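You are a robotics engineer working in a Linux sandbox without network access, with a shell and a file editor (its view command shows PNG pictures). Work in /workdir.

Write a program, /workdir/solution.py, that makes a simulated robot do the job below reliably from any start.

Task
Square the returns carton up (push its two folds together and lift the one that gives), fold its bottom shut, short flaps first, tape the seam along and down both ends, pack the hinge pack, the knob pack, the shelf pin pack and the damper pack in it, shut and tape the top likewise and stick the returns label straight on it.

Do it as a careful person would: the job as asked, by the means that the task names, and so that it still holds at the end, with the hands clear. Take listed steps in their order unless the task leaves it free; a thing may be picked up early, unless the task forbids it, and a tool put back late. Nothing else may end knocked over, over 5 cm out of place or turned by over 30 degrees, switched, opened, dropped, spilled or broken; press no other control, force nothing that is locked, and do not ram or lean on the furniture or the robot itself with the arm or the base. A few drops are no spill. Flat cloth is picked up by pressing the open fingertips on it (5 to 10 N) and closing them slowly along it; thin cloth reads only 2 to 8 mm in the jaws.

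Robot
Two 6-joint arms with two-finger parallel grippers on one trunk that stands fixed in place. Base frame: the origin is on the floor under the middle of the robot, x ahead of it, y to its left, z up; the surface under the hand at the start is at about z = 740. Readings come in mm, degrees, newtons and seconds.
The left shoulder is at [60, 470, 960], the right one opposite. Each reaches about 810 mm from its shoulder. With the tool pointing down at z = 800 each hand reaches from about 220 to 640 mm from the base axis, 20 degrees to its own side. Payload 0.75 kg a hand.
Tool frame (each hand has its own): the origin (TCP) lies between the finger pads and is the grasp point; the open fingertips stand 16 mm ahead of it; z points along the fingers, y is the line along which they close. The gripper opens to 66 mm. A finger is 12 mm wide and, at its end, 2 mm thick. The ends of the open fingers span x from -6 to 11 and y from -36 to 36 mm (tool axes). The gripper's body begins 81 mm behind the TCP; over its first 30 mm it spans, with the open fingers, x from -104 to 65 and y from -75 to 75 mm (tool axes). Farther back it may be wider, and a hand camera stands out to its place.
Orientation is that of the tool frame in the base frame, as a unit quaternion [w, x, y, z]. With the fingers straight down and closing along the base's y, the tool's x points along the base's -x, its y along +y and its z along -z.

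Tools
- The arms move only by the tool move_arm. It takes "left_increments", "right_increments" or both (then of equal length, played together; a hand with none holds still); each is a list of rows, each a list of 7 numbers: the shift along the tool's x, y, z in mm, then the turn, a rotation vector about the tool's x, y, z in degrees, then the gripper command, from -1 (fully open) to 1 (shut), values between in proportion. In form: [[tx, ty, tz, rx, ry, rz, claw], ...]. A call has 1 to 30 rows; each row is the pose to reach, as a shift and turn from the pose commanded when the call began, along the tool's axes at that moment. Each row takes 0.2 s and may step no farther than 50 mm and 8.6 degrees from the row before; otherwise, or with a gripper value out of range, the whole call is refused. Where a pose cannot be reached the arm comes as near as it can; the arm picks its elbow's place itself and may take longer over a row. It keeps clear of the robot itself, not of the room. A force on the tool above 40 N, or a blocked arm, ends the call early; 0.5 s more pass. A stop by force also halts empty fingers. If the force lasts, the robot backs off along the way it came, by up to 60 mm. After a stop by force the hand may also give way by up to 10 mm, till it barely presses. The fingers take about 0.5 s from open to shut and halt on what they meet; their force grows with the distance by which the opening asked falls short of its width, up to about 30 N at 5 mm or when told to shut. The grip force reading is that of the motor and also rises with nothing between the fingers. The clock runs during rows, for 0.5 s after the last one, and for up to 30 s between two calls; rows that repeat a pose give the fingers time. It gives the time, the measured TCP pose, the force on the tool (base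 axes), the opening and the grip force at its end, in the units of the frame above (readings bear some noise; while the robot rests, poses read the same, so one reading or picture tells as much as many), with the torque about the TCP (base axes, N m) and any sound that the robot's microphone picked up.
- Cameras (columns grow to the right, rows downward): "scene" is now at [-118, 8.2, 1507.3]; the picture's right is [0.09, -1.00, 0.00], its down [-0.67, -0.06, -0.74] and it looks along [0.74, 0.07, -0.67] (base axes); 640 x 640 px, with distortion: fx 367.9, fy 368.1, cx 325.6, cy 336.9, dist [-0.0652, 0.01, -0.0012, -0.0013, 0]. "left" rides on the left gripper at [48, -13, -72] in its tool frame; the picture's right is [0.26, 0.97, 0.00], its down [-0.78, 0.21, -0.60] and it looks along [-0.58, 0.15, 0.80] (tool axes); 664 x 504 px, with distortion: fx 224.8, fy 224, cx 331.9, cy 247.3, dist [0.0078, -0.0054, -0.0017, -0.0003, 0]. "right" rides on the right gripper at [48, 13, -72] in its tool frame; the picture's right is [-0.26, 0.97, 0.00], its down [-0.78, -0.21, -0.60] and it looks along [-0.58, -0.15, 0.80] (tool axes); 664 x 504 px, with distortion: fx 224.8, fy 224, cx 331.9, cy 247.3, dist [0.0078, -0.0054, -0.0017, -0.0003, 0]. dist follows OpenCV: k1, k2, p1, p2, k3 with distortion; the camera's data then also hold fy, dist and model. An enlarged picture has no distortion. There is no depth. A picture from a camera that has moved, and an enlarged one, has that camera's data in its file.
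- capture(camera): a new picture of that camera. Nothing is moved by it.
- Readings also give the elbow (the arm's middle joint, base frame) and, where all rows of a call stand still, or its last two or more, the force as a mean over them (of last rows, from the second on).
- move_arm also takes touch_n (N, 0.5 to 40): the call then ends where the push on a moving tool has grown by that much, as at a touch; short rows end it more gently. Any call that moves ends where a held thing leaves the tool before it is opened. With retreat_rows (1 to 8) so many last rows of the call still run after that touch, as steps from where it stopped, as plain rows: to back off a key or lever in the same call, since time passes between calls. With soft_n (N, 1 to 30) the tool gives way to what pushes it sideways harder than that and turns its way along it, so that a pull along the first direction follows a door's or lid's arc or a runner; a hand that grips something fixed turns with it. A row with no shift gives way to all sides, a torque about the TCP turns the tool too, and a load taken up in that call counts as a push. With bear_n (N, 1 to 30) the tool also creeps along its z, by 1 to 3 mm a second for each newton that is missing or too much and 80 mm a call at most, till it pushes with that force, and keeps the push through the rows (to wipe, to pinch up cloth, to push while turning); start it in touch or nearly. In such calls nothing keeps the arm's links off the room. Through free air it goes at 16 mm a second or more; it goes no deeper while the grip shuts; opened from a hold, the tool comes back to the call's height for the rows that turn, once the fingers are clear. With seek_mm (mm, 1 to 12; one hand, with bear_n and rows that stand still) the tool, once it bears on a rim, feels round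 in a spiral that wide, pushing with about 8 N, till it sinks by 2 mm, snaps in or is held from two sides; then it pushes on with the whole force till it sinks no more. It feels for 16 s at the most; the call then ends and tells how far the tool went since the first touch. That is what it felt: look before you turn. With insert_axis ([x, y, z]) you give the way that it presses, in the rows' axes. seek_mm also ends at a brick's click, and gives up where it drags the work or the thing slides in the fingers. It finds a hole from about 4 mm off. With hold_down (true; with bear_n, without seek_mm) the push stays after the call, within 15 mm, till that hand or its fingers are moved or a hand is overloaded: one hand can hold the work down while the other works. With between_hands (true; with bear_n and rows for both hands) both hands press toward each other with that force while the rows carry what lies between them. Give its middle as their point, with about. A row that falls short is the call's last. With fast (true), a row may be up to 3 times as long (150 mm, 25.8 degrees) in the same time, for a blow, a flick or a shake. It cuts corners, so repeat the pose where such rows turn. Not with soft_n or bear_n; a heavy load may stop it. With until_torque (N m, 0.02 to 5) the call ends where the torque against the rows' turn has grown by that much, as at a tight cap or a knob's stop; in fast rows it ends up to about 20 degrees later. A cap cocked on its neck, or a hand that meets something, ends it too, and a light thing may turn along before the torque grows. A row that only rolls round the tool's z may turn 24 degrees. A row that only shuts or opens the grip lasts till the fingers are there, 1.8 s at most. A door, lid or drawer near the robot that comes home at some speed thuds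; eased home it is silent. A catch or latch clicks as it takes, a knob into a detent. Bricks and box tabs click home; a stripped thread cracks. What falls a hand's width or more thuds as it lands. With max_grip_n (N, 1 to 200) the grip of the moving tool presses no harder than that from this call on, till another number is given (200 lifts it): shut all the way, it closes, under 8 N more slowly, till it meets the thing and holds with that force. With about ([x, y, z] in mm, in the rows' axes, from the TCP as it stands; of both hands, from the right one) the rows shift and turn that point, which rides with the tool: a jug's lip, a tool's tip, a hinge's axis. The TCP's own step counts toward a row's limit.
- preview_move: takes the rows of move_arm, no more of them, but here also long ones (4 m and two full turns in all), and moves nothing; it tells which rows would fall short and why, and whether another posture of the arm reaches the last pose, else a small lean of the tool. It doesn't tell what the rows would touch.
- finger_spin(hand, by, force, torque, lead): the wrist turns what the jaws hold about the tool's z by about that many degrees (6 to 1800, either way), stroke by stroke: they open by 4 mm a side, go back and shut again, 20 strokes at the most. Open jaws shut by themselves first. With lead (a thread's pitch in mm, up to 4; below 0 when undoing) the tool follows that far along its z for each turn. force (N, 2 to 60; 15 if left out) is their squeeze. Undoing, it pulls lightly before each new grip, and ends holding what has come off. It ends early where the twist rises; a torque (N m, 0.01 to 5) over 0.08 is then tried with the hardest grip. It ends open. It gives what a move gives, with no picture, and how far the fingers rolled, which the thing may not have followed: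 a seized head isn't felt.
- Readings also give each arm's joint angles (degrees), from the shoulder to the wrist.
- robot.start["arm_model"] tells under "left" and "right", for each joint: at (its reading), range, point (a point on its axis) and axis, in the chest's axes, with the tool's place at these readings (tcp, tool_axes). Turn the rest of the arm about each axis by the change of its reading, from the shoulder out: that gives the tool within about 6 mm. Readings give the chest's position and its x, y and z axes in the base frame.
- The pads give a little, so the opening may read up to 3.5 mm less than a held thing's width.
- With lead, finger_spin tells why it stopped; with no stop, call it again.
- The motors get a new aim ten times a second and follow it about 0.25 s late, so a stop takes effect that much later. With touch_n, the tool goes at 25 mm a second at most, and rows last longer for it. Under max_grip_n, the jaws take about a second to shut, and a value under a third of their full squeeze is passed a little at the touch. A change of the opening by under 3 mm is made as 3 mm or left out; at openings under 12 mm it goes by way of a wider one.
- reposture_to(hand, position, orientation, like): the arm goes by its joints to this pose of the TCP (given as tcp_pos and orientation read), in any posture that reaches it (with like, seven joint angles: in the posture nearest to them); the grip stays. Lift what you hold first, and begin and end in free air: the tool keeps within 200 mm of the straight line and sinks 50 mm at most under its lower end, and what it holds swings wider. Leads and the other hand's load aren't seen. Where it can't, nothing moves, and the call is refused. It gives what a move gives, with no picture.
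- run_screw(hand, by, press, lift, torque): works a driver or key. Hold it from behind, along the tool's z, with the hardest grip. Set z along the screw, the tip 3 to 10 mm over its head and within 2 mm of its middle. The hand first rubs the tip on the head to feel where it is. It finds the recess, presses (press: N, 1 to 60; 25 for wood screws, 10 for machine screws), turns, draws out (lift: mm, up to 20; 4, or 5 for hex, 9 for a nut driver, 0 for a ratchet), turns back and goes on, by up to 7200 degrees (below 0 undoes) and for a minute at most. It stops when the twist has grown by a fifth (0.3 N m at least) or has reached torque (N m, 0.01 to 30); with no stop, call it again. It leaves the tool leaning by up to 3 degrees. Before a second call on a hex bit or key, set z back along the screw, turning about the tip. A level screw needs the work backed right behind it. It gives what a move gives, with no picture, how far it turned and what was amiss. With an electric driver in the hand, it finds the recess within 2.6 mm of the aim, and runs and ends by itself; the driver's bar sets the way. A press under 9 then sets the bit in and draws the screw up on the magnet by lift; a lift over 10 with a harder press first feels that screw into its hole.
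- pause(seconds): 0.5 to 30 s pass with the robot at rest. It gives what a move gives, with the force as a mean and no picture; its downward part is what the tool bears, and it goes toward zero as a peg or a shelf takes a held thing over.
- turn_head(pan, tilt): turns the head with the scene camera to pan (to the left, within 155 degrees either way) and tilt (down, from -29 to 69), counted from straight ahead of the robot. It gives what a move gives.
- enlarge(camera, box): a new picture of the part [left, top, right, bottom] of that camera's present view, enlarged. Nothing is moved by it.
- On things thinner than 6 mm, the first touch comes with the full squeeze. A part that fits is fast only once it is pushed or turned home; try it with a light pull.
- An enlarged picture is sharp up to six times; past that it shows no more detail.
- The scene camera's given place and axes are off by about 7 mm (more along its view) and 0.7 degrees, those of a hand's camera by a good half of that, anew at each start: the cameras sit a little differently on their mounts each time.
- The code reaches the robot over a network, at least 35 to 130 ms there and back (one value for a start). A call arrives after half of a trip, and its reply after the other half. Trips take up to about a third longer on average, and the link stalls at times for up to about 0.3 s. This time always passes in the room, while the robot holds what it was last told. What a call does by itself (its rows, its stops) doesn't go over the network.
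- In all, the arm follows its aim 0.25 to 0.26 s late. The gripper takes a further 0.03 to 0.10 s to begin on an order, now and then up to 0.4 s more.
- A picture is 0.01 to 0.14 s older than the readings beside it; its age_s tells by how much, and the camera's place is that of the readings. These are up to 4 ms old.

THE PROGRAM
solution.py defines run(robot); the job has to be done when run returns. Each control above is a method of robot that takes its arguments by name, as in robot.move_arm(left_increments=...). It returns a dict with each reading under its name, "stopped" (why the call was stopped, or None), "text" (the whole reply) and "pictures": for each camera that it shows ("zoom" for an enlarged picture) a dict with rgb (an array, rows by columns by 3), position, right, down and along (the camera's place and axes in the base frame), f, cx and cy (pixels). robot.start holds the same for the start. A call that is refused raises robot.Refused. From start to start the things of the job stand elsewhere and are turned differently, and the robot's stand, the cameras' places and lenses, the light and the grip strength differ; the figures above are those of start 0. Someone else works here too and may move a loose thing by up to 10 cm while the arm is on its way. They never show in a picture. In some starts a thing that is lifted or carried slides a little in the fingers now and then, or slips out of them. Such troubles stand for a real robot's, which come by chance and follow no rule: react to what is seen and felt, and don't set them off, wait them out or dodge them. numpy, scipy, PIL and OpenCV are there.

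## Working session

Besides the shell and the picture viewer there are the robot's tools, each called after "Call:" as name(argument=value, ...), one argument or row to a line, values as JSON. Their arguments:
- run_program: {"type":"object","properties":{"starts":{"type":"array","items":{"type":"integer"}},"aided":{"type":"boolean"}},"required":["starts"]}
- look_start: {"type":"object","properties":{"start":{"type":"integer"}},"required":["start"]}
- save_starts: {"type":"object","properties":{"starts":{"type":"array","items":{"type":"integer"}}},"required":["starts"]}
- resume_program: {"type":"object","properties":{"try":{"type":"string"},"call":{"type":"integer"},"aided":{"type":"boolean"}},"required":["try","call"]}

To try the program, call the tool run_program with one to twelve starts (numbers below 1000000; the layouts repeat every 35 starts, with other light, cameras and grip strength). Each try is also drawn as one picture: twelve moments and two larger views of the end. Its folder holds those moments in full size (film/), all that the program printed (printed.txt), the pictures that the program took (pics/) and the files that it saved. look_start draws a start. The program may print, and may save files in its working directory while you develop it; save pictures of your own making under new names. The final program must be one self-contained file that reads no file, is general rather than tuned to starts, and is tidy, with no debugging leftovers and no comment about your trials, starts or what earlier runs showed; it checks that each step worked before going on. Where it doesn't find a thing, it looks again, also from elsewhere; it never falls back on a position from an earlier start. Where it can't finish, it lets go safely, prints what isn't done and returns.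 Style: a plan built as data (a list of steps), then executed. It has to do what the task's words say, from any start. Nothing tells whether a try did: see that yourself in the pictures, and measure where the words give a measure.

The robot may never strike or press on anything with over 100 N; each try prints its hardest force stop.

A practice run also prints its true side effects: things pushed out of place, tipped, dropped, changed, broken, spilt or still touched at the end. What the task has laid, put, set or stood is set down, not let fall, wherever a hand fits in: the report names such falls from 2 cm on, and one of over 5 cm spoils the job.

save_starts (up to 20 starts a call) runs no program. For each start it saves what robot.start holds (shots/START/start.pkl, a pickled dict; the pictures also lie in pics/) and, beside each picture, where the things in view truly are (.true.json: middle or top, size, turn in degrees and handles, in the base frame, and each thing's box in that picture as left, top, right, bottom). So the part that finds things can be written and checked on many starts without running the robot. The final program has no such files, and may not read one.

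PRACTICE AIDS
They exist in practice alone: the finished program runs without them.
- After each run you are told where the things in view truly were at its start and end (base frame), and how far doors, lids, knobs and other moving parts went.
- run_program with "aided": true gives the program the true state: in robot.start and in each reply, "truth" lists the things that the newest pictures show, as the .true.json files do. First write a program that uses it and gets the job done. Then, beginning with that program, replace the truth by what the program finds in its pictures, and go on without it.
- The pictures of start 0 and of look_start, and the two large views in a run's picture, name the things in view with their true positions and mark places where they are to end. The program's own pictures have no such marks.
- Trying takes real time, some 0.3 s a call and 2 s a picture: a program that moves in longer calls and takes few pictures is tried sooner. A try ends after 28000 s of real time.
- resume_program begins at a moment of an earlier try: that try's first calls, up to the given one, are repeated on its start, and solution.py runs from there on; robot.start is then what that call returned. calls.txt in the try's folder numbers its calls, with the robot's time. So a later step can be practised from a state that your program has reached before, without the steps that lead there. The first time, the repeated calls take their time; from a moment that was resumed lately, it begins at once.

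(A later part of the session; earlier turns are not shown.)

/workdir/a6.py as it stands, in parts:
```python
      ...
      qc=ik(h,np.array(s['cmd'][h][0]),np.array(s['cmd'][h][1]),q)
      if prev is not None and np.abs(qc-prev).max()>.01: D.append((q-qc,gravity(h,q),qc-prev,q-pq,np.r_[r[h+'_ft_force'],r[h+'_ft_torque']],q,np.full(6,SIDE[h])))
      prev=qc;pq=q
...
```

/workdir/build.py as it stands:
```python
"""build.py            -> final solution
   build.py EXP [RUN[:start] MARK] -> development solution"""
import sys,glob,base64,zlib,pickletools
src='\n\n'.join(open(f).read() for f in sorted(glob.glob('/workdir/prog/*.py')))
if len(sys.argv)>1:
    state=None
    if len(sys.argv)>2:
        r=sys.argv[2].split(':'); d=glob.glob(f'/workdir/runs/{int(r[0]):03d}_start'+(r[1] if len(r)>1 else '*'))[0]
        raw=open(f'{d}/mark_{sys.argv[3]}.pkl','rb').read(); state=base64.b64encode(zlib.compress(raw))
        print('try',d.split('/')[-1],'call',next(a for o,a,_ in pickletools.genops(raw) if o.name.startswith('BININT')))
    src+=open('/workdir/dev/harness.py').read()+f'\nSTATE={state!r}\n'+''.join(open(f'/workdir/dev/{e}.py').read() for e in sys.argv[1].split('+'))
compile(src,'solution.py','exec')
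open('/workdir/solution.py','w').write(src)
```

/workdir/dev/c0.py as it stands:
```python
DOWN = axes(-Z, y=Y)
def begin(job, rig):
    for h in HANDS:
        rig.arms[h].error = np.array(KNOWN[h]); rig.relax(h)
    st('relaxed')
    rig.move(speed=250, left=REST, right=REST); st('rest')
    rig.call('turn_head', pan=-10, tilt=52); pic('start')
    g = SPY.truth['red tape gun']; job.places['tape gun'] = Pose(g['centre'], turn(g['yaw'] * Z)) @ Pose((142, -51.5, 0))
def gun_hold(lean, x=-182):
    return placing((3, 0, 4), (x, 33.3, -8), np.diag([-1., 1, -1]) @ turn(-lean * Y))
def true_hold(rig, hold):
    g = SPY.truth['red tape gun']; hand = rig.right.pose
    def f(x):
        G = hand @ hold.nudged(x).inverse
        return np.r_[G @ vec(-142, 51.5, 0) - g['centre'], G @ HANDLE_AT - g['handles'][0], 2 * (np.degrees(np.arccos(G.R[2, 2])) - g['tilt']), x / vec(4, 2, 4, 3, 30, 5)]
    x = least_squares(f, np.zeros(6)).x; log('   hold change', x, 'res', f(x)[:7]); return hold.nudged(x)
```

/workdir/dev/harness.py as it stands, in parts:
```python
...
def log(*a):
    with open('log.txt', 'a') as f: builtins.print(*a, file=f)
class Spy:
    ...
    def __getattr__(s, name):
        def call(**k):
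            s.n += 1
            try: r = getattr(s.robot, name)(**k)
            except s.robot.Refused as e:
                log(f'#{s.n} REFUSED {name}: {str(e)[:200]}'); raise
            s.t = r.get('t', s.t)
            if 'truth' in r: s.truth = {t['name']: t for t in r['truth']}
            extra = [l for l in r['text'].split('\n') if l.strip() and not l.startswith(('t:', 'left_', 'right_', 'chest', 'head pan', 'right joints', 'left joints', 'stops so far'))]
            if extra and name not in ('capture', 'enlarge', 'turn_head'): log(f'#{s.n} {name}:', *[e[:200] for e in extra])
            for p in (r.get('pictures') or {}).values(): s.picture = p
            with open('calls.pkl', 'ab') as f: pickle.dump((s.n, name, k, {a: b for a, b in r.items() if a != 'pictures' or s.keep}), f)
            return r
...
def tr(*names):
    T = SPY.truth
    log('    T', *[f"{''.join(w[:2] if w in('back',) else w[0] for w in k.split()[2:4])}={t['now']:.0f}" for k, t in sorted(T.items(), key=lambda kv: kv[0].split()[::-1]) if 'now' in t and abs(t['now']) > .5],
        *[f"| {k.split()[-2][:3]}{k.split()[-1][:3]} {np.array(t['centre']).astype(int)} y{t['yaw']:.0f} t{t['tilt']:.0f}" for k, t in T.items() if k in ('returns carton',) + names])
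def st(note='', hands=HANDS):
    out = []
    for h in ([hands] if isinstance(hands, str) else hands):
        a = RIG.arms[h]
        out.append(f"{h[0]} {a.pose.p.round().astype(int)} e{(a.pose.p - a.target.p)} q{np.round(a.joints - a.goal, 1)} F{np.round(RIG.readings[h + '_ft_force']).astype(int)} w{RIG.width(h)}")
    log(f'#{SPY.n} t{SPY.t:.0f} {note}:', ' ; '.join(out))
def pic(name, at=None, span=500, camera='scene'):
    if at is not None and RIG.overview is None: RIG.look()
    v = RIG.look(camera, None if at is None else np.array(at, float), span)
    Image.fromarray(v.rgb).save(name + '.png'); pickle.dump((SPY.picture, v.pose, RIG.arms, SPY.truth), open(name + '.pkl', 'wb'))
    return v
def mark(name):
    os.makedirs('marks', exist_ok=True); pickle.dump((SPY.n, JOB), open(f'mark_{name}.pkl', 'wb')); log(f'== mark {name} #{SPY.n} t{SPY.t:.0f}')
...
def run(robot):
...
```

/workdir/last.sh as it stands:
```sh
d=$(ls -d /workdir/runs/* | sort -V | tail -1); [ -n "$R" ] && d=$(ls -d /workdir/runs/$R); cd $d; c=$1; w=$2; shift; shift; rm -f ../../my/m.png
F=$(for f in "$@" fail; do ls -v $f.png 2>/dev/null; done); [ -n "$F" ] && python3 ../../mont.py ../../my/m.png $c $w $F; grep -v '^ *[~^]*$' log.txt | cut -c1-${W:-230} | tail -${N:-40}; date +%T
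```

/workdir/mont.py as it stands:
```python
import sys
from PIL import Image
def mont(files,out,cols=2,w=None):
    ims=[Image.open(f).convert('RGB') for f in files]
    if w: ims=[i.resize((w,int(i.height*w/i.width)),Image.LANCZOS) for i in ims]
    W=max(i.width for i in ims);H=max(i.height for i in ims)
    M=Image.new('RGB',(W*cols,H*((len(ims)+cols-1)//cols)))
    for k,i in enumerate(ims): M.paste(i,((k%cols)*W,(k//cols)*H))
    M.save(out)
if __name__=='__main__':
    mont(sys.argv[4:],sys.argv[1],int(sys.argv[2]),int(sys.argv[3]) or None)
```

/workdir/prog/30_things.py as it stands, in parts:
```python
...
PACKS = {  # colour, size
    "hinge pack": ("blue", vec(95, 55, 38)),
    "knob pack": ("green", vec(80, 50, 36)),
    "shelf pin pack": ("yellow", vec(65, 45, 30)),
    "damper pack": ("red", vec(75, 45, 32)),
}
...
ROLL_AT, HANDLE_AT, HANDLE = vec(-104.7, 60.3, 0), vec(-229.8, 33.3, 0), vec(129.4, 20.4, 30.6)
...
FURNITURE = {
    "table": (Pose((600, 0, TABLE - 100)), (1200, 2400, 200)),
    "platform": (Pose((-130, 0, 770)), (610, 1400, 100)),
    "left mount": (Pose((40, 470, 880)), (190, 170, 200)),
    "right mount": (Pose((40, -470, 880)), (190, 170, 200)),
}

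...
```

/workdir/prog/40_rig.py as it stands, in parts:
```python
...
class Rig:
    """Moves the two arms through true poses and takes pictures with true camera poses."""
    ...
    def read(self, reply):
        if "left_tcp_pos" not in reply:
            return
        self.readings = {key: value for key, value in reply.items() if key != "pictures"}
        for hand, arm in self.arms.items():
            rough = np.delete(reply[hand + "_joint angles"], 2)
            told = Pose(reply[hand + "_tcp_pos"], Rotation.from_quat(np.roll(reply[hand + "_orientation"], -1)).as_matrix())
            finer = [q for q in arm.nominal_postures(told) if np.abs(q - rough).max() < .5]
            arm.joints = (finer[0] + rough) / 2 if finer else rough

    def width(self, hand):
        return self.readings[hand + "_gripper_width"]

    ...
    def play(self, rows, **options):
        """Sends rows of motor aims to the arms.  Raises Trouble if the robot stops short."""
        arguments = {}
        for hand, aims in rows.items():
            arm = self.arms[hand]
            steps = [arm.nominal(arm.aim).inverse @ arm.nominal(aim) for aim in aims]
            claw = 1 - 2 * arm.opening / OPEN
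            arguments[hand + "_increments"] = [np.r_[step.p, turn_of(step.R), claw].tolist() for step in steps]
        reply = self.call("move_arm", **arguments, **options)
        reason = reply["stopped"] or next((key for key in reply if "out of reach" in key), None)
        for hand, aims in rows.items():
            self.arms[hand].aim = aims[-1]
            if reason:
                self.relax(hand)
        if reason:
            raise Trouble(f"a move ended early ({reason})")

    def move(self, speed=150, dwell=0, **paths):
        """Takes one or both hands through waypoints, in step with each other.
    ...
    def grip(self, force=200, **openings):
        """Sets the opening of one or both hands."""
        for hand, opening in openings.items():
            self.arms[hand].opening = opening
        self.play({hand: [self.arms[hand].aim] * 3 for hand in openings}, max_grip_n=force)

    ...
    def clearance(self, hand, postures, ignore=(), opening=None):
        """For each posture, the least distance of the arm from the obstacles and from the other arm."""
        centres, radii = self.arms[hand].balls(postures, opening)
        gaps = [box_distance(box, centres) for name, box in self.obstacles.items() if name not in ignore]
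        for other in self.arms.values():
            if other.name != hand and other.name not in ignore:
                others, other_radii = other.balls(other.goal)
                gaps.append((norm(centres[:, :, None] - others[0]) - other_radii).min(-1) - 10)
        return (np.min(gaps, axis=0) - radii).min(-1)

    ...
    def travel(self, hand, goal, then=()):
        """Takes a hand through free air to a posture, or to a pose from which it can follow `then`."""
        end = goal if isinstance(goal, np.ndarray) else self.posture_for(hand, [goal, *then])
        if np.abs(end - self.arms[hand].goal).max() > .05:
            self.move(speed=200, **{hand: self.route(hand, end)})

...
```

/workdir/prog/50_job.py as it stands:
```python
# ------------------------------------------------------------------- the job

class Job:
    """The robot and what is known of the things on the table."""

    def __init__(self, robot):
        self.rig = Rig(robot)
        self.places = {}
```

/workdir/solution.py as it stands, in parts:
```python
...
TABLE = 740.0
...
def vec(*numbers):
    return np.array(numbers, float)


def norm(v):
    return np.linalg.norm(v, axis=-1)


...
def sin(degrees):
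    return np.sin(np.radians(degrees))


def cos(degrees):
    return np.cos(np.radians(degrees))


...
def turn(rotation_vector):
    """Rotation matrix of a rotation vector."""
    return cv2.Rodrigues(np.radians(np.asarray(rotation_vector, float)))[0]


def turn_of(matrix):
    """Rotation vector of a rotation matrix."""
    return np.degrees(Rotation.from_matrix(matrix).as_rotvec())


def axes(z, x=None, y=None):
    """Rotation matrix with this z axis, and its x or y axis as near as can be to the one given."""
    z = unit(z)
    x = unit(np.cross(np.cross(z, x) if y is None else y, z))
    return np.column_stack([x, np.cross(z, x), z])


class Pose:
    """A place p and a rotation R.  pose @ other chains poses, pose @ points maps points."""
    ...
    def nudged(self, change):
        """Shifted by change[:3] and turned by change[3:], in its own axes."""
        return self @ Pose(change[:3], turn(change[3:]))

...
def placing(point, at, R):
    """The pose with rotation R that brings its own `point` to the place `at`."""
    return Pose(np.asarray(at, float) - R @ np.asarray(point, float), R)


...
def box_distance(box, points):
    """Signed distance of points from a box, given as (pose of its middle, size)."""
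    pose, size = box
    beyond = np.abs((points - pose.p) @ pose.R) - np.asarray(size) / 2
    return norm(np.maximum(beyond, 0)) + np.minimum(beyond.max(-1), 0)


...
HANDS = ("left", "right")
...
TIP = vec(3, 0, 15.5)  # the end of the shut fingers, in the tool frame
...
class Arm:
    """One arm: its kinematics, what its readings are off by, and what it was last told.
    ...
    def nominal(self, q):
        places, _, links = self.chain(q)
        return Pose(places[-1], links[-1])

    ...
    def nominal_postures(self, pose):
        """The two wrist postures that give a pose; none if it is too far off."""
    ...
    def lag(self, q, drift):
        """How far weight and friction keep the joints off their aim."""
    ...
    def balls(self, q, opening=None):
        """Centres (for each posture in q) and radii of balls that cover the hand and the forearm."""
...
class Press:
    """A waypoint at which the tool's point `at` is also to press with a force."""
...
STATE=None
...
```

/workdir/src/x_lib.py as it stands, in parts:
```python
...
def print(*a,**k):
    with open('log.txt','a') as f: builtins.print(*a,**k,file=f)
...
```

View /workdir/my/m.png

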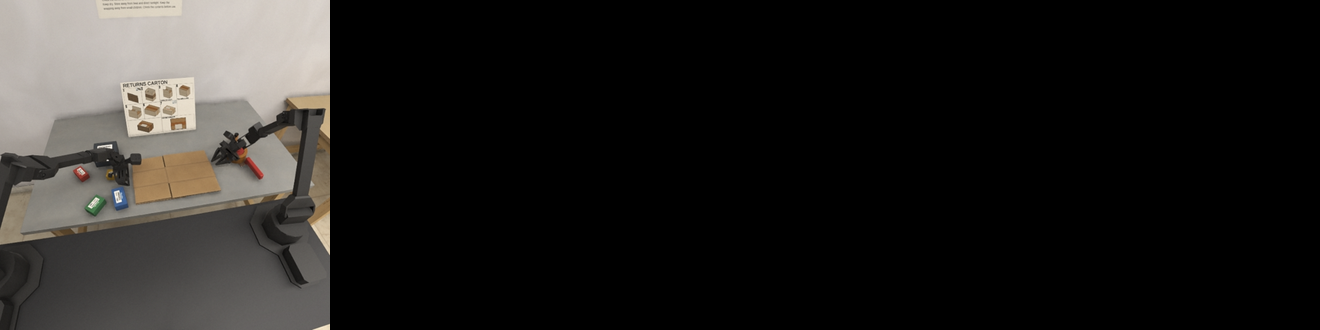

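```bash
cd /workdir && cat >> prog/30_things.py <<'E'

BULKS = {  # boxes (middle, size) that cover each thing, in its own frame
    "tape gun": [(ROLL_AT, (106, 106, 58)), (HANDLE_AT, HANDLE), ((-25, 12, 0), (80, 52, 54))],
    "label": [((26, 0, -37.5), (122, 124, 76)), ((0, 0, -3), (116, 84, 8))],
    **{name: [((0, 0, 0), size)] for name, (_, size) in PACKS.items()},
}
E
python3 - <<'E'
import re
p='/workdir/prog/30_things.py'; s=open(p).read()
s=s.replace('''    "table": (Pose((600, 0, TABLE - 100)), (1200, 2400, 200)),
    "platform": (Pose((-130, 0, 770)), (610, 1400, 100)),
    "left mount": (Pose((40, 470, 880)), (190, 170, 200)),
    "right mount": (Pose((40, -470, 880)), (190, 170, 200)),
''','''    "table": [(Pose((600, 0, TABLE - 100)), (1200, 2400, 200))],
    "stand": [(Pose((-130, 0, 770)), (610, 1400, 100))] + [(Pose((40, y, 880)), (190, 170, 200)) for y in (470, -470)],
''')
open(p,'w').write(s)
p='/workdir/prog/40_rig.py'; s=open(p).read()
s=s.replace("gaps = [box_distance(box, centres) for name, box in self.obstacles.items() if name not in ignore]","gaps = [box_distance(box, centres) for name, boxes in self.obstacles.items() if name not in ignore\n                for box in boxes]")
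open(p,'w').write(s)
E
cat >> prog/50_job.py <<'E'

    def note(self, name, pose):
        self.places[name] = pose
        self.rig.obstacles[name] = [(pose @ Pose(middle), size) for middle, size in BULKS[name]]
E
python3 - <<'E'
p='/workdir/dev/c0.py'; s=open(p).read()
s=s.replace("""    g = SPY.truth['red tape gun']; job.places['tape gun'] = Pose(g['centre'], turn(g['yaw'] * Z)) @ Pose((142, -51.5, 0))
""","""    P = lambda n, a=0: Pose(SPY.truth[n]['centre'], turn((SPY.truth[n]['yaw'] + a) * Z))
    job.note('tape gun', P('red tape gun') @ Pose((142, -51.5, 0))); job.note('label', P('returns label', 90))
    for n in PACKS: job.note(n, P(n))
""")
open(p,'w').write(s)
p='/workdir/dev/harness.py'; s=open(p).read()
s=s.replace("KNOWN = ","""_leg = Rig.leg
def _checked_leg(arm, state, waypoint):
    way = _leg(arm, state, waypoint); c, r = arm.balls(way[:, :6])
    for name, boxes in RIG.obstacles.items():
        g = min([(box_distance(b, c) - r).min() for b in boxes], default=99)
        if g < (-5 if name == 'table' else 2) and name != 'carton': log(f'    !! #{SPY.n + 1} {arm.name} near {name}: {g:.0f}')
    return way
Rig.leg = staticmethod(_checked_leg)
_move = Rig.move
def _checked_move(s, *a, **k):
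    out = _move(s, *a, **k); (c, r), (d, e) = s.left.balls(s.left.goal), s.right.balls(s.right.goal)
    g = (norm(c[0][:, None] - d[0]) - r[:, None] - e).min()
    if g < 5: log(f'    !! #{SPY.n} arms {g:.0f} apart')
    return out
Rig.move = _checked_move
KNOWN = """)
open(p,'w').write(s)
E
cat > dry.py <<'E'
"""kinematic dry run of solution.py; usage: dry.py [start]"""
import os,sys,json,glob,pickle,shutil
shutil.rmtree('/tmp/dry',ignore_errors=True); os.makedirs('/tmp/dry'); os.chdir('/tmp/dry')
exec(compile(open('/workdir/solution.py').read(),'/workdir/solution.py','exec'))
N=int(sys.argv[1]) if len(sys.argv)>1 else 0
class Fake:
    class Refused(Exception): pass
    def __init__(s):
        s.s0=pickle.load(open(f'/workdir/shots/{N}/start.pkl','rb')); s.A={h:Arm(h) for h in HANDS}; s.t=0
        s.q={h:np.delete(s.s0[h+'_joint angles'],2) for h in HANDS}; s.w={h:66 for h in HANDS}
        s.T=list(pickle.load(open('/workdir/runs/010_start0/start.pkl','rb'))[3].values())
        if STATE:
            J=pickle.loads(zlib.decompress(base64.b64decode(STATE)))[1]; s.q={h:J.rig.arms[h].aim for h in HANDS}; s.T=J.rig.readings.get('truth',s.T)
        s.start=s.reply()
    def reply(s,**k):
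        r=dict(t=s.t,stopped=None,text='',truth=s.T,**k)
        for h in HANDS:
            q=s.q[h]+s.A[h].lag(s.q[h],np.zeros(6)); P=s.A[h].nominal(q)
            r.update({h+'_tcp_pos':P.p,h+'_orientation':np.roll(Rotation.from_matrix(P.R).as_quat(),1),h+'_joint angles':np.insert(q,2,0),h+'_gripper_width':round(s.w[h]),h+'_ft_force':[0,0,0],h+'_ft_torque':[0,0,0],h+'_grip_force':0})
        return r
    def go(s,h,P,near):
        Q=s.A[h].nominal_postures(P); assert Q,('out of reach',h,P.p)
        q=min(Q,key=lambda q:abs(q-near).sum())
        if abs(q[4])<6 and abs(s.q[h][4])>=6: log(f'    !! #{SPY.n} {h} wrist singular',q.round())
        s.q[h]=q
    def reposture_to(s,hand,position,orientation,like):
        s.go(hand,Pose(position,Rotation.from_quat(np.roll(orientation,-1)).as_matrix()),np.delete(like,2)); s.t+=1; return s.reply()
    def move_arm(s,**k):
        for h in HANDS:
            P=s.A[h].nominal(s.q[h]); last=P; rows=k.get(h+'_increments',[]); assert len(rows)<=30
            for row in rows:
                n=P.nudged(row[:6]); assert norm(n.p-last.p)<50 and norm(turn_of(last.R.T@n.R))<8.6,'row too long'; last=n
                s.go(h,n,s.q[h]); s.w[h]=(1-row[6])*33
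            if rows: T=.2*len(rows)+.7
        s.t+=T; return s.reply()
    def capture(s,camera): return s.reply(pictures={camera:s.s0['pictures'][camera]})
    def enlarge(s,camera,box): return s.reply(pictures={'zoom':s.s0['pictures'][camera]})
    def pause(s,**k): return s.reply()
    turn_head=pause
run(Fake())
L=open('log.txt').read()
print(L if os.environ.get('V') else '\n'.join(l for l in L.split('Traceback')[0].split('\n') if '!!' in l or l.startswith('>'))+L[len(L.split('Traceback')[0]):][-700:])
E
cat > dev/s1.py <<'E'
def experiment(job, rig):
    begin(job, rig)
    c = SPY.truth['returns carton']; e = turn(c['yaw'] * Z) @ X; f = np.cross(Z, e)
    o = vec(*c['centre'][:2], TABLE) - 120 * e - 25 * f
    w = 44; el = 50
    RL = axes(e * sin(15) - Z * cos(15), x=-e); RR = axes(-e * cos(el) - Z * sin(el), x=-f); low = TIP + Y * w / 2 * -np.sign(RR[2, 1])
    stop = placing(TIP, o - 9 * e + 2 * Z + 5 * f, RL)
    def fork(a):
        inset = (w * cos(el) - 5) * min(cos(el) / sin(el), cos(a) / sin(a))
        return placing(low, o + e * (243 + 170 * cos(a) - inset) + Z * max(170 * sin(a) + 10 - w * cos(el), 1.5), RR)
    def push(a): return min(20, 700 * (240 + 170 * cos(a)) / (240 * 170 * sin(a)))
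    rig.grip(right=w, left=40)
    rig.travel('left', stop - 12 * e + 60 * Z); rig.travel('right', fork(2) + 28 * e + 60 * Z)
    rig.move(speed=80, left=stop - 12 * e, right=fork(2) + 28 * e); st('down')
    rig.move(speed=60, left=Press(stop, -3 * Z), right=fork(2) + 5 * e); st('in'); tr(); mid = o + 200 * e + 50 * Z; pic('b0', mid, 600)
    mark('in')
    for k, A in enumerate(([5, 8], [12, 16, 20], [25, 30, 35], [42, 50, 60], [70, 80, 90], [97, 104])):
        rig.move(speed=70, left=[Press(stop, .8 * push(a) * e - 3 * Z) for a in A], right=[Press(fork(a), -push(a) * e, low) for a in A]); st(A[-1]); tr(); pic(f'b{k+1}', mid, 600)
    mark('over')
    rig.move(speed=70, left=stop - 10 * e + 5 * Z, right=fork(90) + 30 * e + 20 * Z); tr(); rig.call('pause', seconds=10); tr(); pic('b8', mid, 600)
    mark('square')
E
python3 build.py c0+s1 && python3 dry.py
```

```text
    !! #9 right near tape gun: -5
    !! #10 right near tape gun: -5
```

```bash
cd /workdir && sed -i 's/"tape gun": \[(ROLL_AT, (106, 106, 58)), (HANDLE_AT, HANDLE), ((-25, 12, 0), (80, 52, 54))\],/"tape gun": [(ROLL_AT, (104, 52, 54)), (ROLL_AT, (52, 104, 54)), (ROLL_AT, (82, 82, 54)),\n                 (HANDLE_AT, HANDLE), ((-25, 12, 0), (80, 52, 54))],/' prog/30_things.py && python3 build.py c0+s1 && python3 dry.py
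```

```text
(no output)
```

Call:
run_program(
  starts=[0],
  aided=true,
)

```text
start 0: the program ran to its end; ended at 27 s after 19 calls; force stops 0; side effects: returns carton right is still touched; picture: runs/013_start0/film.png
truly, at the start (base frame, mm): returns carton middle [450.0, -65.0, 742.0], turned -90.0 degrees; hinge pack middle [348.0, 120.0, 759.0], turned -171.0 degrees; returns carton inside top [405.0, -65.0, 828.0], turned -90.0 degrees; knob pack middle [331.0, 227.0, 758.0], turned 142.0 degrees; shelf pin pack middle [495.0, 147.0, 755.0], turned -100.0 degrees; damper pack middle [528.0, 309.0, 756.0], turned 36.0 degrees; returns label middle [595.0, 180.0, 815.0], turned -90.0 degrees; returns carton front bottom flap middle [356.0, -65.0, 742.0], turned to 0.0 degrees (shut 90.0, open 0.0); returns carton left bottom flap middle [360.0, -30.0, 749.0], turned to 0.0 degrees (shut 90.0, open 0.0); returns carton back bottom flap middle [356.0, -235.0, 752.0], turned to 0.0 degrees (shut 90.0, open 0.0); label feeder middle [621.0, 180.0, 777.0], turned -90.0 degrees; returns carton left wall middle [450.0, -30.0, 749.0], turned to 2.0 degrees (shut 90.0, open 0.0); returns carton back wall middle [450.0, -235.0, 752.0], turned to 178.0 degrees (shut 90.0, open 0.0); returns carton left top flap middle [540.0, -30.0, 749.0], turned to 0.0 degrees (shut 90.0, open 0.0); returns carton front top flap middle [544.0, -65.0, 742.0], turned to 0.0 degrees (shut 90.0, open 0.0); returns carton back top flap middle [544.0, -235.0, 752.0], turned to 0.0 degrees (shut 90.0, open 0.0)
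truly, at the end (base frame, mm): returns carton middle [446.0, -62.0, 777.0], turned -90.0 degrees; hinge pack middle [348.0, 120.0, 759.0], turned -171.0 degrees; returns carton inside top [402.0, -36.0, 860.0], turned -90.0 degrees; knob pack middle [331.0, 227.0, 758.0], turned 142.0 degrees; shelf pin pack middle [495.0, 147.0, 755.0], turned -100.0 degrees; damper pack middle [528.0, 309.0, 756.0], turned 36.0 degrees; returns label middle [595.0, 180.0, 815.0], turned -90.0 degrees; returns carton right wall middle [446.0, -257.0, 840.0], turned to 2.0 degrees (shut 90.0, open 0.0); returns carton back wall middle [446.0, -221.0, 836.0], turned to 178.0 degrees (shut 90.0, open 0.0); returns carton right bottom flap middle [357.0, -257.0, 839.0], turned to -0.0 degrees (shut 90.0, open 0.0); returns carton left wall middle [446.0, -26.0, 773.0], turned to 2.0 degrees (shut 90.0, open 0.0); returns carton back bottom flap middle [353.0, -221.0, 836.0], turned to 0.0 degrees (shut 90.0, open 0.0); returns carton left bottom flap middle [356.0, -26.0, 773.0], turned to 0.0 degrees (shut 90.0, open 0.0); returns carton right top flap middle [536.0, -257.0, 839.0], turned to -0.0 degrees (shut 90.0, open 0.0); returns carton back top flap middle [540.0, -221.0, 836.0], turned to 0.0 degrees (shut 90.0, open 0.0); returns carton left top flap middle [536.0, -26.0, 773.0], turned to 0.0 degrees (shut 90.0, open 0.0)
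truly, parts that move: returns carton front bottom flap turns from 90 (shut) to 0 (open) degrees: 0 at the start, 0 to 0 on the way, 0 at the end; returns carton left bottom flap turns from 90 (shut) to 0 (open) degrees: 0 at the start, 0 to 0 on the way, 0 at the end; returns carton back bottom flap turns from 90 (shut) to 0 (open) degrees: 0 at the start, 0 to 0 on the way, 0 at the end; returns carton left wall turns from 90 (shut) to 0 (open) degrees: 2 at the start, 2 to 2 on the way, 2 at the end; returns carton back wall turns from 90 (shut) to 0 (open) degrees: 178 at the start, 178 to 178 on the way, 178 at the end; returns carton left top flap turns from 90 (shut) to 0 (open) degrees: 0 at the start, 0 to 0 on the way, 0 at the end; returns carton front top flap turns from 90 (shut) to 0 (open) degrees: 0 at the start, 0 to 0 on the way, 0 at the end; returns carton back top flap turns from 90 (shut) to 0 (open) degrees: 0 at the start, 0 to 0 on the way, 0 at the end
```

```bash
cd /workdir && ./last.sh 4 330 'b[0-8]' | tail -n +3
```

```text
#9 t17 down: l [428  77 757] e[-1.9  0.3 -0.5] q[-0.  -0.1  0.3  0.5  0.1 -0.3] F[-3  2  4] w39.8 ; r [ 427 -360  768] e[-1.2 -0.3  0.7] q[-0.  -0.2  0.2 -0.1  0.   0.2] F[-4  0  4] w43.9
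#10 t19 in: l [433  74 757] e[ 3.   8.5 -0.4] q[-0.8 -0.2  0.4 -0.4  0.7  1.1] F[-11  12  13] w38.8 ; r [ 429 -337  768] e[ 0.7 -0.6  0.7] q[-0.1 -0.2  0.1  0.1 -0.2  0.1] F[-1  0  1] w43.9
    T baw=178 lw=2 | retcar [451 -58 742] y-90 t0
== mark in #11 t19
#12 t21 8: l [429  62 758] e[-1.3 -3.1  0. ] q[ 0.4  0.  -0.  -0.1 -0.4  0.3] F[-2 18  5] w40.1 ; r [ 422 -316  776] e[-5.9 13.8  4.1] q[ 1.7 -0.2 -0.   0.4  1.3  0.6] F[  2 -16  -2] w45.2
    T baw=178 lw=2 | retcar [447 -64 750] y-90 t4
#14 t23 20: l [429  61 758] e[-1.4 -3.7 -0.1] q[ 0.4  0.1 -0.1  0.  -0.4  0.2] F[-1 18  4] w39.8 ; r [ 421 -303  810] e[-7.  18.6  4.2] q[ 2.4 -0.3  0.1  1.2  0.9  0.7] F[  4 -14   0] w45.2
    T baw=178 lw=2 | retcar [446 -63 763] y-90 t10
#16 move_arm: stopped in row 5 (right hand): the held thing left the tool; the commanded pose is now the measured one
Traceback (most recent call last):
  File "solution.py", line 865, in run
    try: experiment(JOB, RIG)
  File "solution.py", line 907, in experiment
    rig.move(speed=70, left=[Press(stop, .8 * push(a) * e - 3 * Z) for a in A], right=[Press(fork(a), -push(a) * e, low) for a in A]); st(A[-1]); tr(); pic(f'b{k+1}', mid, 600)
  File "solution.py", line 852, in _checked_move
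    out = _move(s, *a, **k); (c, r), (d, e) = s.left.balls(s.left.goal), s.right.balls(s.right.goal)
  File "solution.py", line 642, in move
    self.play({hand: aims + aims[-1:] * dwell * (k == calls - 1) for hand, aims in rows.items()})
  File "solution.py", line 619, in play
    raise Trouble(f"a move ended early ({reason})")
sol.Trouble: a move ended early (stopped in row 5 (right hand): the held thing left the tool; the commanded pose is now the measured one)
    T baw=178 lw=2 | retcar [446 -62 777] y-90 t17
00:58:44
```

View /workdir/my/m.png

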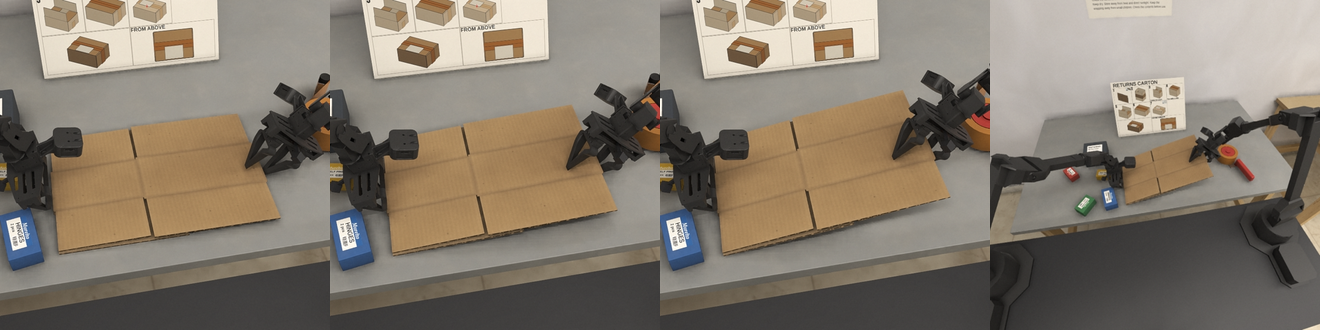

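```bash
cd /workdir && cat src/e2.py | tail -22; python3 - <<'E'
import json,numpy as np
for l in open('/workdir/runs/005_start0/state.jsonl'):
    j=json.loads(l); r=j['r']
    if 'right_tcp_pos' not in r: continue
    T={t['name']:t for t in r.get('truth',[])}
    c=T.get('returns carton',{}); 
    print(j['n'],r['left_tcp_pos'],r['left_ft_force'],r['right_tcp_pos'],np.round(j['cmd']['right'][0]),r['right_ft_force'],r['right_gripper_width'],T.get('returns carton back wall',{}).get('now'),c.get('centre'),c.get('tilt'))
E
```

```text
def run(robot):
    b=Bot(robot); b.scene=robot.start['pictures']['scene']
    b.sync('left',(420,200,950),DOWN@FLIP); b.sync('right',(400,-300,950),DOWN)
    RL=rot(X,-35)@DOWN@FLIP; RR=rot(X,45)@DOWN
    b.go(left=tip((450,72,800),RL),right=tip((450,-372,800),RR,-34),claw={'left':1},hold=1)
    b.go(left=tip((450,72,741),RL),right=tip((450,-372,741),RR,-34),v=10,hold=1)
    b.go(left=tip((450,56,738),RL),right=tip((450,-330,741),RR,-34),v=8,hold=1)
    def arc(a,d): return tip((445,-185-170*np.cos(np.radians(a)),744+170*np.sin(np.radians(a))),RR,-33+33*min(a/90,1),16-d)
    b.go(right=tip((445,-310,775),RR,-34),left=tip((445,45,738),RL),v=8,hold=1); b.tr()
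    b.go(right=tip((440,-280,790),RR,-34),left=tip((440,35,738),RL),v=8,hold=1); b.tr()
    b.zoom('s0',(450,-150,800),600)
    for a,d in((45,70),(70,60),(90,50),(110,45)):
        b.go(right=arc(a,d),left=tip((445,45,738+a*.15),rot(X,-35-a*.2)@DOWN@FLIP),v=8,hold=1); b.zoom(f's{a}',(450,-150,800),600); b.tr()
    for a in (100,90,80,70,60):
        b.go(right=arc(a,33),v=8,hold=1); b.tr()
    b.zoom('s199',(450,-150,800),600)
    b.go(right=(b.cmd['right'][0]+V(0,-60,60),None)); b.tr(); b.note(b.call('pause',seconds=20)); b.tr()
1 [418.2, 199.4, 948.2] [0.3, -0.2, 2.8] [335.4, -108.1, 1016.5] [ 335. -109. 1016.] [1.5, 1.8, 1.5] 66.0 178.0 [450.0, -65.0, 742.0] 0
2 [418.5, 200.0, 946.9] [-1.7, 0.8, 1.8] [399.1, -300.5, 939.8] [ 400. -300.  950.] [6.6, 4.0, -0.7] 66.0 178.0 [450.0, -65.0, 742.0] 0
3 [445.3, 84.2, 807.9] [-4.8, 3.5, 2.2] [445.7, -357.9, 831.4] [ 450. -359.  835.] [-5.0, 1.7, 2.0] 66.0 178.0 [450.0, -65.0, 742.0] 0
4 [445.9, 84.0, 758.5] [-14.0, 15.3, 21.1] [443.7, -357.8, 775.8] [ 450. -359.  776.] [-7.1, -0.7, 7.7] 65.3 178.0 [450.0, -65.0, 742.0] 0
8 [449.5, 78.6, 761.0] [2.5, -1.9, -0.2] [446.0, -357.0, 776.2] [ 446. -357.  776.] [-1.8, -0.7, 2.6] 65.6 178.0 [450.0, -65.0, 742.0] 0
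10 [450.7, 73.4, 759.5] [-10.5, 12.5, 11.5] [448.1, -337.8, 783.9] [ 450. -329.  791.] [3.7, -3.3, -4.3] 66.0 178.0 [452.0, -60.0, 744.0] 1
12 [455.4, 70.5, 760.2] [1.3, 0.8, 1.5] [450.5, -321.6, 817.9] [ 450. -316.  826.] [4.9, -1.6, -4.8] 66.0 178.0 [453.0, -63.0, 758.0] 8
14 [453.3, 70.8, 760.3] [0.9, 0.7, 0.1] [445.0, -288.6, 855.5] [ 450. -284.  866.] [1.4, -0.8, -5.1] 66.0 178.0 [449.0, -61.0, 774.0] 15
16 [457.7, 76.5, 762.4] [-1.0, 4.7, 2.3] [452.2, -243.7, 885.7] [ 450. -226.  897.] [1.3, -6.8, -0.5] 66.0 178.0 [453.0, -52.0, 791.0] 22
18 [468.2, 90.5, 764.6] [-3.3, 10.9, 8.8] [470.0, -212.9, 901.0] [ 450. -173.  902.] [-4.5, -17.2, 6.4] 66.0 152.1 [464.0, -45.0, 779.0] 15
20 [468.8, 89.3, 765.8] [-2.5, 9.3, 5.9] [458.9, -216.4, 895.0] [ 450. -200.  902.] [5.2, -5.3, -0.4] 66.0 149.9 [460.0, -47.0, 776.0] 13
21 [469.2, 88.2, 766.9] [-1.5, 6.6, 8.0] [451.0, -229.9, 888.2] [ 450. -226.  897.] [5.2, 0.8, -2.7] 66.0 158.5 [459.0, -48.0, 781.0] 14
22 [469.5, 87.5, 767.6] [-1.4, 5.9, 9.5] [448.1, -250.7, 879.7] [ 450. -250.  887.] [5.4, 1.1, -3.2] 66.0 163.3 [459.0, -48.0, 772.0] 15
23 [469.5, 87.3, 767.7] [-1.3, 5.1, 7.7] [449.4, -270.5, 874.9] [ 450. -272.  873.] [1.8, 0.5, 0.8] 66.0 163.8 [459.0, -49.0, 767.0] 12
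24 [469.5, 87.2, 767.8] [-0.8, 5.9, 8.0] [449.7, -288.8, 856.6] [ 450. -290.  854.] [0.5, 0.5, 0.8] 66.0 163.8 [459.0, -50.0, 759.0] 8
```

```bash
cd /workdir && cat > dev/s1.py <<'E'
def experiment(job, rig):
    begin(job, rig)
    c = SPY.truth['returns carton']; e = turn(c['yaw'] * Z) @ X; f = np.cross(Z, e)
    o = vec(*c['centre'][:2], TABLE) - 120 * e - 15 * f
    w = 66
    RL = axes(e * sin(15) - Z * cos(15), x=-e); RR = lambda el: axes(-e * cos(el) - Z * sin(el), x=-f); low = TIP + Y * w / 2 * -np.sign(RR(50)[2, 1])
    stop = placing(TIP, o - 7 * e + 3 * Z, RL)
    def fork(a):
        el = np.interp(a, (20, 70), (72, 45)); h = np.interp(a, (20, 70), (8, 42))
        return placing(low, o + e * (243 + 170 * cos(a) - h * min(cos(el) / sin(el), cos(a) / sin(a))) + Z * max(170 * sin(a) + 5 - h, 1.5), RR(el))
    def push(a, top): return min(top, 600 * (240 + 170 * cos(a)) / (240 * 170 * sin(a)))
    now = lambda: 180 - SPY.truth['returns carton back wall']['now']
    rig.grip(right=w, left=40)
    rig.travel('left', stop - 12 * e + 60 * Z); rig.travel('right', fork(2) + 18 * e + 60 * Z)
    rig.move(speed=80, left=stop - 12 * e, right=fork(2) + 18 * e)
    rig.move(speed=60, left=stop, right=fork(2)); st('in'); tr(); mid = o + 200 * e + 50 * Z; pic('b0', mid, 600)
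    mark('in')
    for a, F in ((2, 10), (6, 14), (12, 18), (18, 22), (18, 26), (18, 30), (18, 34)):
        rig.move(speed=50, left=Press(stop, .9 * F * e - 2 * Z), right=Press(fork(a), -F * e, low)); st((a, F)); tr()
        if now() > 12: break
    pic('b1', mid, 600)
    if now() < 12: return
    for k, A in enumerate(([22, 26, 30, 35], [42, 50, 60], [70, 80, 90], [97, 104])):
        rig.move(speed=70, left=[Press(stop, .8 * push(a, F) * e - 2 * Z) for a in A], right=[Press(fork(a), -push(a, F) * e, low) for a in A]); st(A[-1]); tr(); pic(f'b{k+2}', mid, 600)
    mark('over')
    rig.move(speed=70, left=stop - 10 * e + 5 * Z, right=fork(90) + 30 * e + 20 * Z); tr(); rig.call('pause', seconds=10); tr(); pic('b8', mid, 600)
    mark('square')
E
python3 build.py c0+s1 && python3 dry.py
```

```text
(no output)
```

Call:
run_program(
  starts=[0],
  aided=true,
)

```text
start 0: the program ran to its end; ended at 27 s after 18 calls; force stops 0; side effects: returns carton right is still touched; returns carton left is still touched; picture: runs/014_start0/film.png
truly, at the start (base frame, mm): returns carton middle [450.0, -65.0, 742.0], turned -90.0 degrees; hinge pack middle [348.0, 120.0, 759.0], turned -171.0 degrees; returns carton inside top [405.0, -65.0, 828.0], turned -90.0 degrees; knob pack middle [331.0, 227.0, 758.0], turned 142.0 degrees; shelf pin pack middle [495.0, 147.0, 755.0], turned -100.0 degrees; damper pack middle [528.0, 309.0, 756.0], turned 36.0 degrees; returns label middle [595.0, 180.0, 815.0], turned -90.0 degrees; returns carton front bottom flap middle [356.0, -65.0, 742.0], turned to 0.0 degrees (shut 90.0, open 0.0); returns carton left bottom flap middle [360.0, -30.0, 749.0], turned to 0.0 degrees (shut 90.0, open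 0.0); returns carton back bottom flap middle [356.0, -235.0, 752.0], turned to 0.0 degrees (shut 90.0, open 0.0); label feeder middle [621.0, 180.0, 777.0], turned -90.0 degrees; returns carton left wall middle [450.0, -30.0, 749.0], turned to 2.0 degrees (shut 90.0, open 0.0); returns carton back wall middle [450.0, -235.0, 752.0], turned to 178.0 degrees (shut 90.0, open 0.0); returns carton left top flap middle [540.0, -30.0, 749.0], turned to 0.0 degrees (shut 90.0, open 0.0); returns carton front top flap middle [544.0, -65.0, 742.0], turned to 0.0 degrees (shut 90.0, open 0.0); returns carton back top flap middle [544.0, -235.0, 752.0], turned to 0.0 degrees (shut 90.0, open 0.0)
truly, at the end (base frame, mm): returns carton middle [452.0, -64.0, 756.0], turned -90.0 degrees; hinge pack middle [348.0, 120.0, 759.0], turned -171.0 degrees; returns carton inside top [408.0, -54.0, 842.0], turned -90.0 degrees; knob pack middle [331.0, 227.0, 758.0], turned 142.0 degrees; shelf pin pack middle [495.0, 147.0, 755.0], turned -100.0 degrees; damper pack middle [528.0, 309.0, 756.0], turned 36.0 degrees; returns label middle [595.0, 180.0, 815.0], turned -90.0 degrees; returns carton left wall middle [452.0, -28.0, 758.0], turned to 2.0 degrees (shut 90.0, open 0.0); returns carton back wall middle [453.0, -231.0, 785.0], turned to 178.0 degrees (shut 90.0, open 0.0); returns carton right bottom flap middle [363.0, -267.0, 783.0], turned to -0.0 degrees (shut 90.0, open 0.0); returns carton left bottom flap middle [362.0, -28.0, 758.0], turned to 0.0 degrees (shut 90.0, open 0.0); returns carton back bottom flap middle [359.0, -232.0, 785.0], turned to 0.0 degrees (shut 90.0, open 0.0); returns carton left top flap middle [542.0, -28.0, 758.0], turned to 0.0 degrees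 (shut 90.0, open 0.0); returns carton back top flap middle [546.0, -231.0, 785.0], turned to 0.0 degrees (shut 90.0, open 0.0); returns carton front bottom flap middle [359.0, -64.0, 756.0], turned to 0.0 degrees (shut 90.0, open 0.0); returns carton front top flap middle [546.0, -64.0, 756.0], turned to 0.0 degrees (shut 90.0, open 0.0)
truly, parts that move: returns carton front bottom flap turns from 90 (shut) to 0 (open) degrees: 0 at the start, 0 to 0 on the way, 0 at the end; returns carton left bottom flap turns from 90 (shut) to 0 (open) degrees: 0 at the start, 0 to 0 on the way, 0 at the end; returns carton back bottom flap turns from 90 (shut) to 0 (open) degrees: 0 at the start, 0 to 0 on the way, 0 at the end; returns carton left wall turns from 90 (shut) to 0 (open) degrees: 2 at the start, 2 to 2 on the way, 2 at the end; returns carton back wall turns from 90 (shut) to 0 (open) degrees: 178 at the start, 178 to 178 on the way, 178 at the end; returns carton left top flap turns from 90 (shut) to 0 (open) degrees: 0 at the start, 0 to 0 on the way, 0 at the end; returns carton front top flap turns from 90 (shut) to 0 (open) degrees: 0 at the start, 0 to 0 on the way, 0 at the end; returns carton back top flap turns from 90 (shut) to 0 (open) degrees: 0 at the start, 0 to 0 on the way, 0 at the end
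```

```bash
cd /workdir && ./last.sh 4 300 'b[0-8]' | tail -n +3 | sed 's/ q\[[^]]*\]//g'
```

```text
#10 t19 in: l [435  64 758] e[ 0.1  1.4 -1.2] F[-6  5  4] w39.8 ; r [ 437 -330  767] e[-1.3 -1.  -0.5] F[-4  0  2] w66.0
    T baw=178 lw=2 | retcar [450 -65 742] y-90 t0
== mark in #11 t19
#12 t21 (2, 10): l [433  62 758] e[-1.5 -1.4 -1.1] F[-1 10  5] w40.1 ; r [ 437 -325  768] e[-1.3  3.3 -0.4] F[ -3 -10   4] w66.0
    T baw=178 lw=2 | retcar [450 -64 742] y-90 t0
#13 t22 (6, 14): l [434  61 758] e[-1.  -1.7 -1.1] F[-2 17  6] w40.1 ; r [ 436 -325  778] e[-2.1  2.9 -1.5] F[  1 -14  -4] w66.0
    T baw=178 lw=2 | retcar [450 -65 745] y-90 t1
#14 t24 (12, 18): l [434  62 758] e[-0.9 -1.4 -1.1] F[-2 20  5] w40.1 ; r [ 436 -323  797] e[-2.2  1.7  0.2] F[  0 -17  -3] w66.0
    T baw=178 lw=2 | retcar [451 -64 751] y-90 t4
#15 move_arm: stopped in row 5 (right hand): the arm was blocked (hand on something outside); the commanded pose is now the measured one
Traceback (most recent call last):
  File "solution.py", line 865, in run
    try: experiment(JOB, RIG)
  File "solution.py", line 908, in experiment
    rig.move(speed=50, left=Press(stop, .9 * F * e - 2 * Z), right=Press(fork(a), -F * e, low)); st((a, F)); tr()
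  File "solution.py", line 852, in _checked_move
    out = _move(s, *a, **k); (c, r), (d, e) = s.left.balls(s.left.goal), s.right.balls(s.right.goal)
  File "solution.py", line 642, in move
    self.play({hand: aims + aims[-1:] * dwell * (k == calls - 1) for hand, aims in rows.items()})
  File "solution.py", line 619, in play
    raise Trouble(f"a move ended early ({reason})")
sol.Trouble: a move ended early (stopped in row 5 (right hand): the arm was blocked (hand on something outside); the commanded pose is now the measured one)
    T baw=178 lw=2 | retcar [452 -64 756] y-90 t7
01:03:35
```

View /workdir/my/m.png

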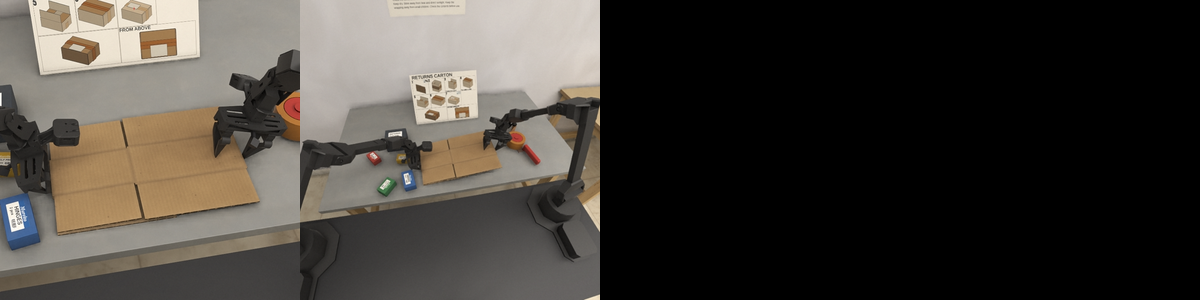

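```bash
cd /workdir && cat > dev/s1.py <<'E'
def experiment(job, rig):
    begin(job, rig)
    c = SPY.truth['returns carton']; e = turn(c['yaw'] * Z) @ X; f = np.cross(Z, e)
    o = vec(*c['centre'][:2], TABLE) - 120 * e - 15 * f
    RR = axes(-Z, x=e)
    def fork(a): return placing(TIP, o + e * (240 + 8 + 170 * cos(a)) + Z * (170 * sin(a) - 4), RR)
    def push(a, top): return min(top, 350 * (240 + 170 * cos(a)) / (240 * 170 * sin(a)))
    now = lambda: 180 - SPY.truth['returns carton back wall']['now']
    rig.grip(right=40, left=30)
    for lean in (28, 38, 21):
        stop = placing(TIP, o - 5 * e + (1 + 5 * sin(lean)) * Z, axes(e * sin(lean) - Z * cos(lean), x=-e))
        rig.travel('left', stop - 12 * e + 40 * Z); rig.travel('right', fork(2) + 18 * e + 40 * Z)
        rig.move(speed=80, left=stop - 12 * e, right=fork(2) + 18 * e)
        rig.move(speed=60, left=stop, right=fork(2)); st('in'); mid = o + 200 * e + 50 * Z; pic('b0', mid, 600)
        for a, F in ((2, 8), (4, 12), (7, 15), (12, 17), (18, 17)):
            rig.move(speed=50, left=Press(stop, .9 * F * e - 2 * Z), right=Press(fork(a), -F * e)); st((a, F)); tr()
            if now() > 10: break
        else:
            rig.move(speed=50, left=[Press(stop, .9 * F * e - 2 * Z), stop], right=[Press(fork(2), -F * e), fork(2)]); continue
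        break
    pic('b1', mid, 600)
    if now() < 10: return
    for k, A in enumerate(([18, 22, 26, 30, 35], [42, 50, 60], [70, 80, 90], [97, 104])):
        rig.move(speed=70, left=[Press(stop, .8 * push(a, F) * e - 2 * Z) for a in A], right=[Press(fork(a), -push(a, F) * e) for a in A]); st(A[-1]); tr(); pic(f'b{k+2}', mid, 600)
    mark('over')
    rig.move(speed=70, left=stop - 10 * e + 5 * Z, right=fork(90) + 30 * e + 20 * Z); tr(); rig.call('pause', seconds=10); tr(); pic('b8', mid, 600)
    mark('square')
E
python3 build.py c0+s1 && python3 dry.py
```

```text
    !! #9 left near hinge pack: 1
    !! #10 left near hinge pack: 1
    !! #20 left near hinge pack: -3
    !! #21 left near hinge pack: -3
    !! #23 left near hinge pack: -1
    !! #24 left near hinge pack: -1
    !! #25 left near hinge pack: -1
    !! #26 left near hinge pack: -1
    !! #27 left near hinge pack: -1
    !! #28 left near hinge pack: -1
    !! #28 left near hinge pack: -1
    !! #29 left near hinge pack: -1
```

```bash
cd /workdir && sed -i 's/ - 120 \* e - 15 \* f/ - 120 * e/; s/(28, 38, 21)/(28, 36, 21)/' dev/s1.py && python3 build.py c0+s1 && python3 dry.py | sort -u -k3 | head
```

```text
(no output)
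```

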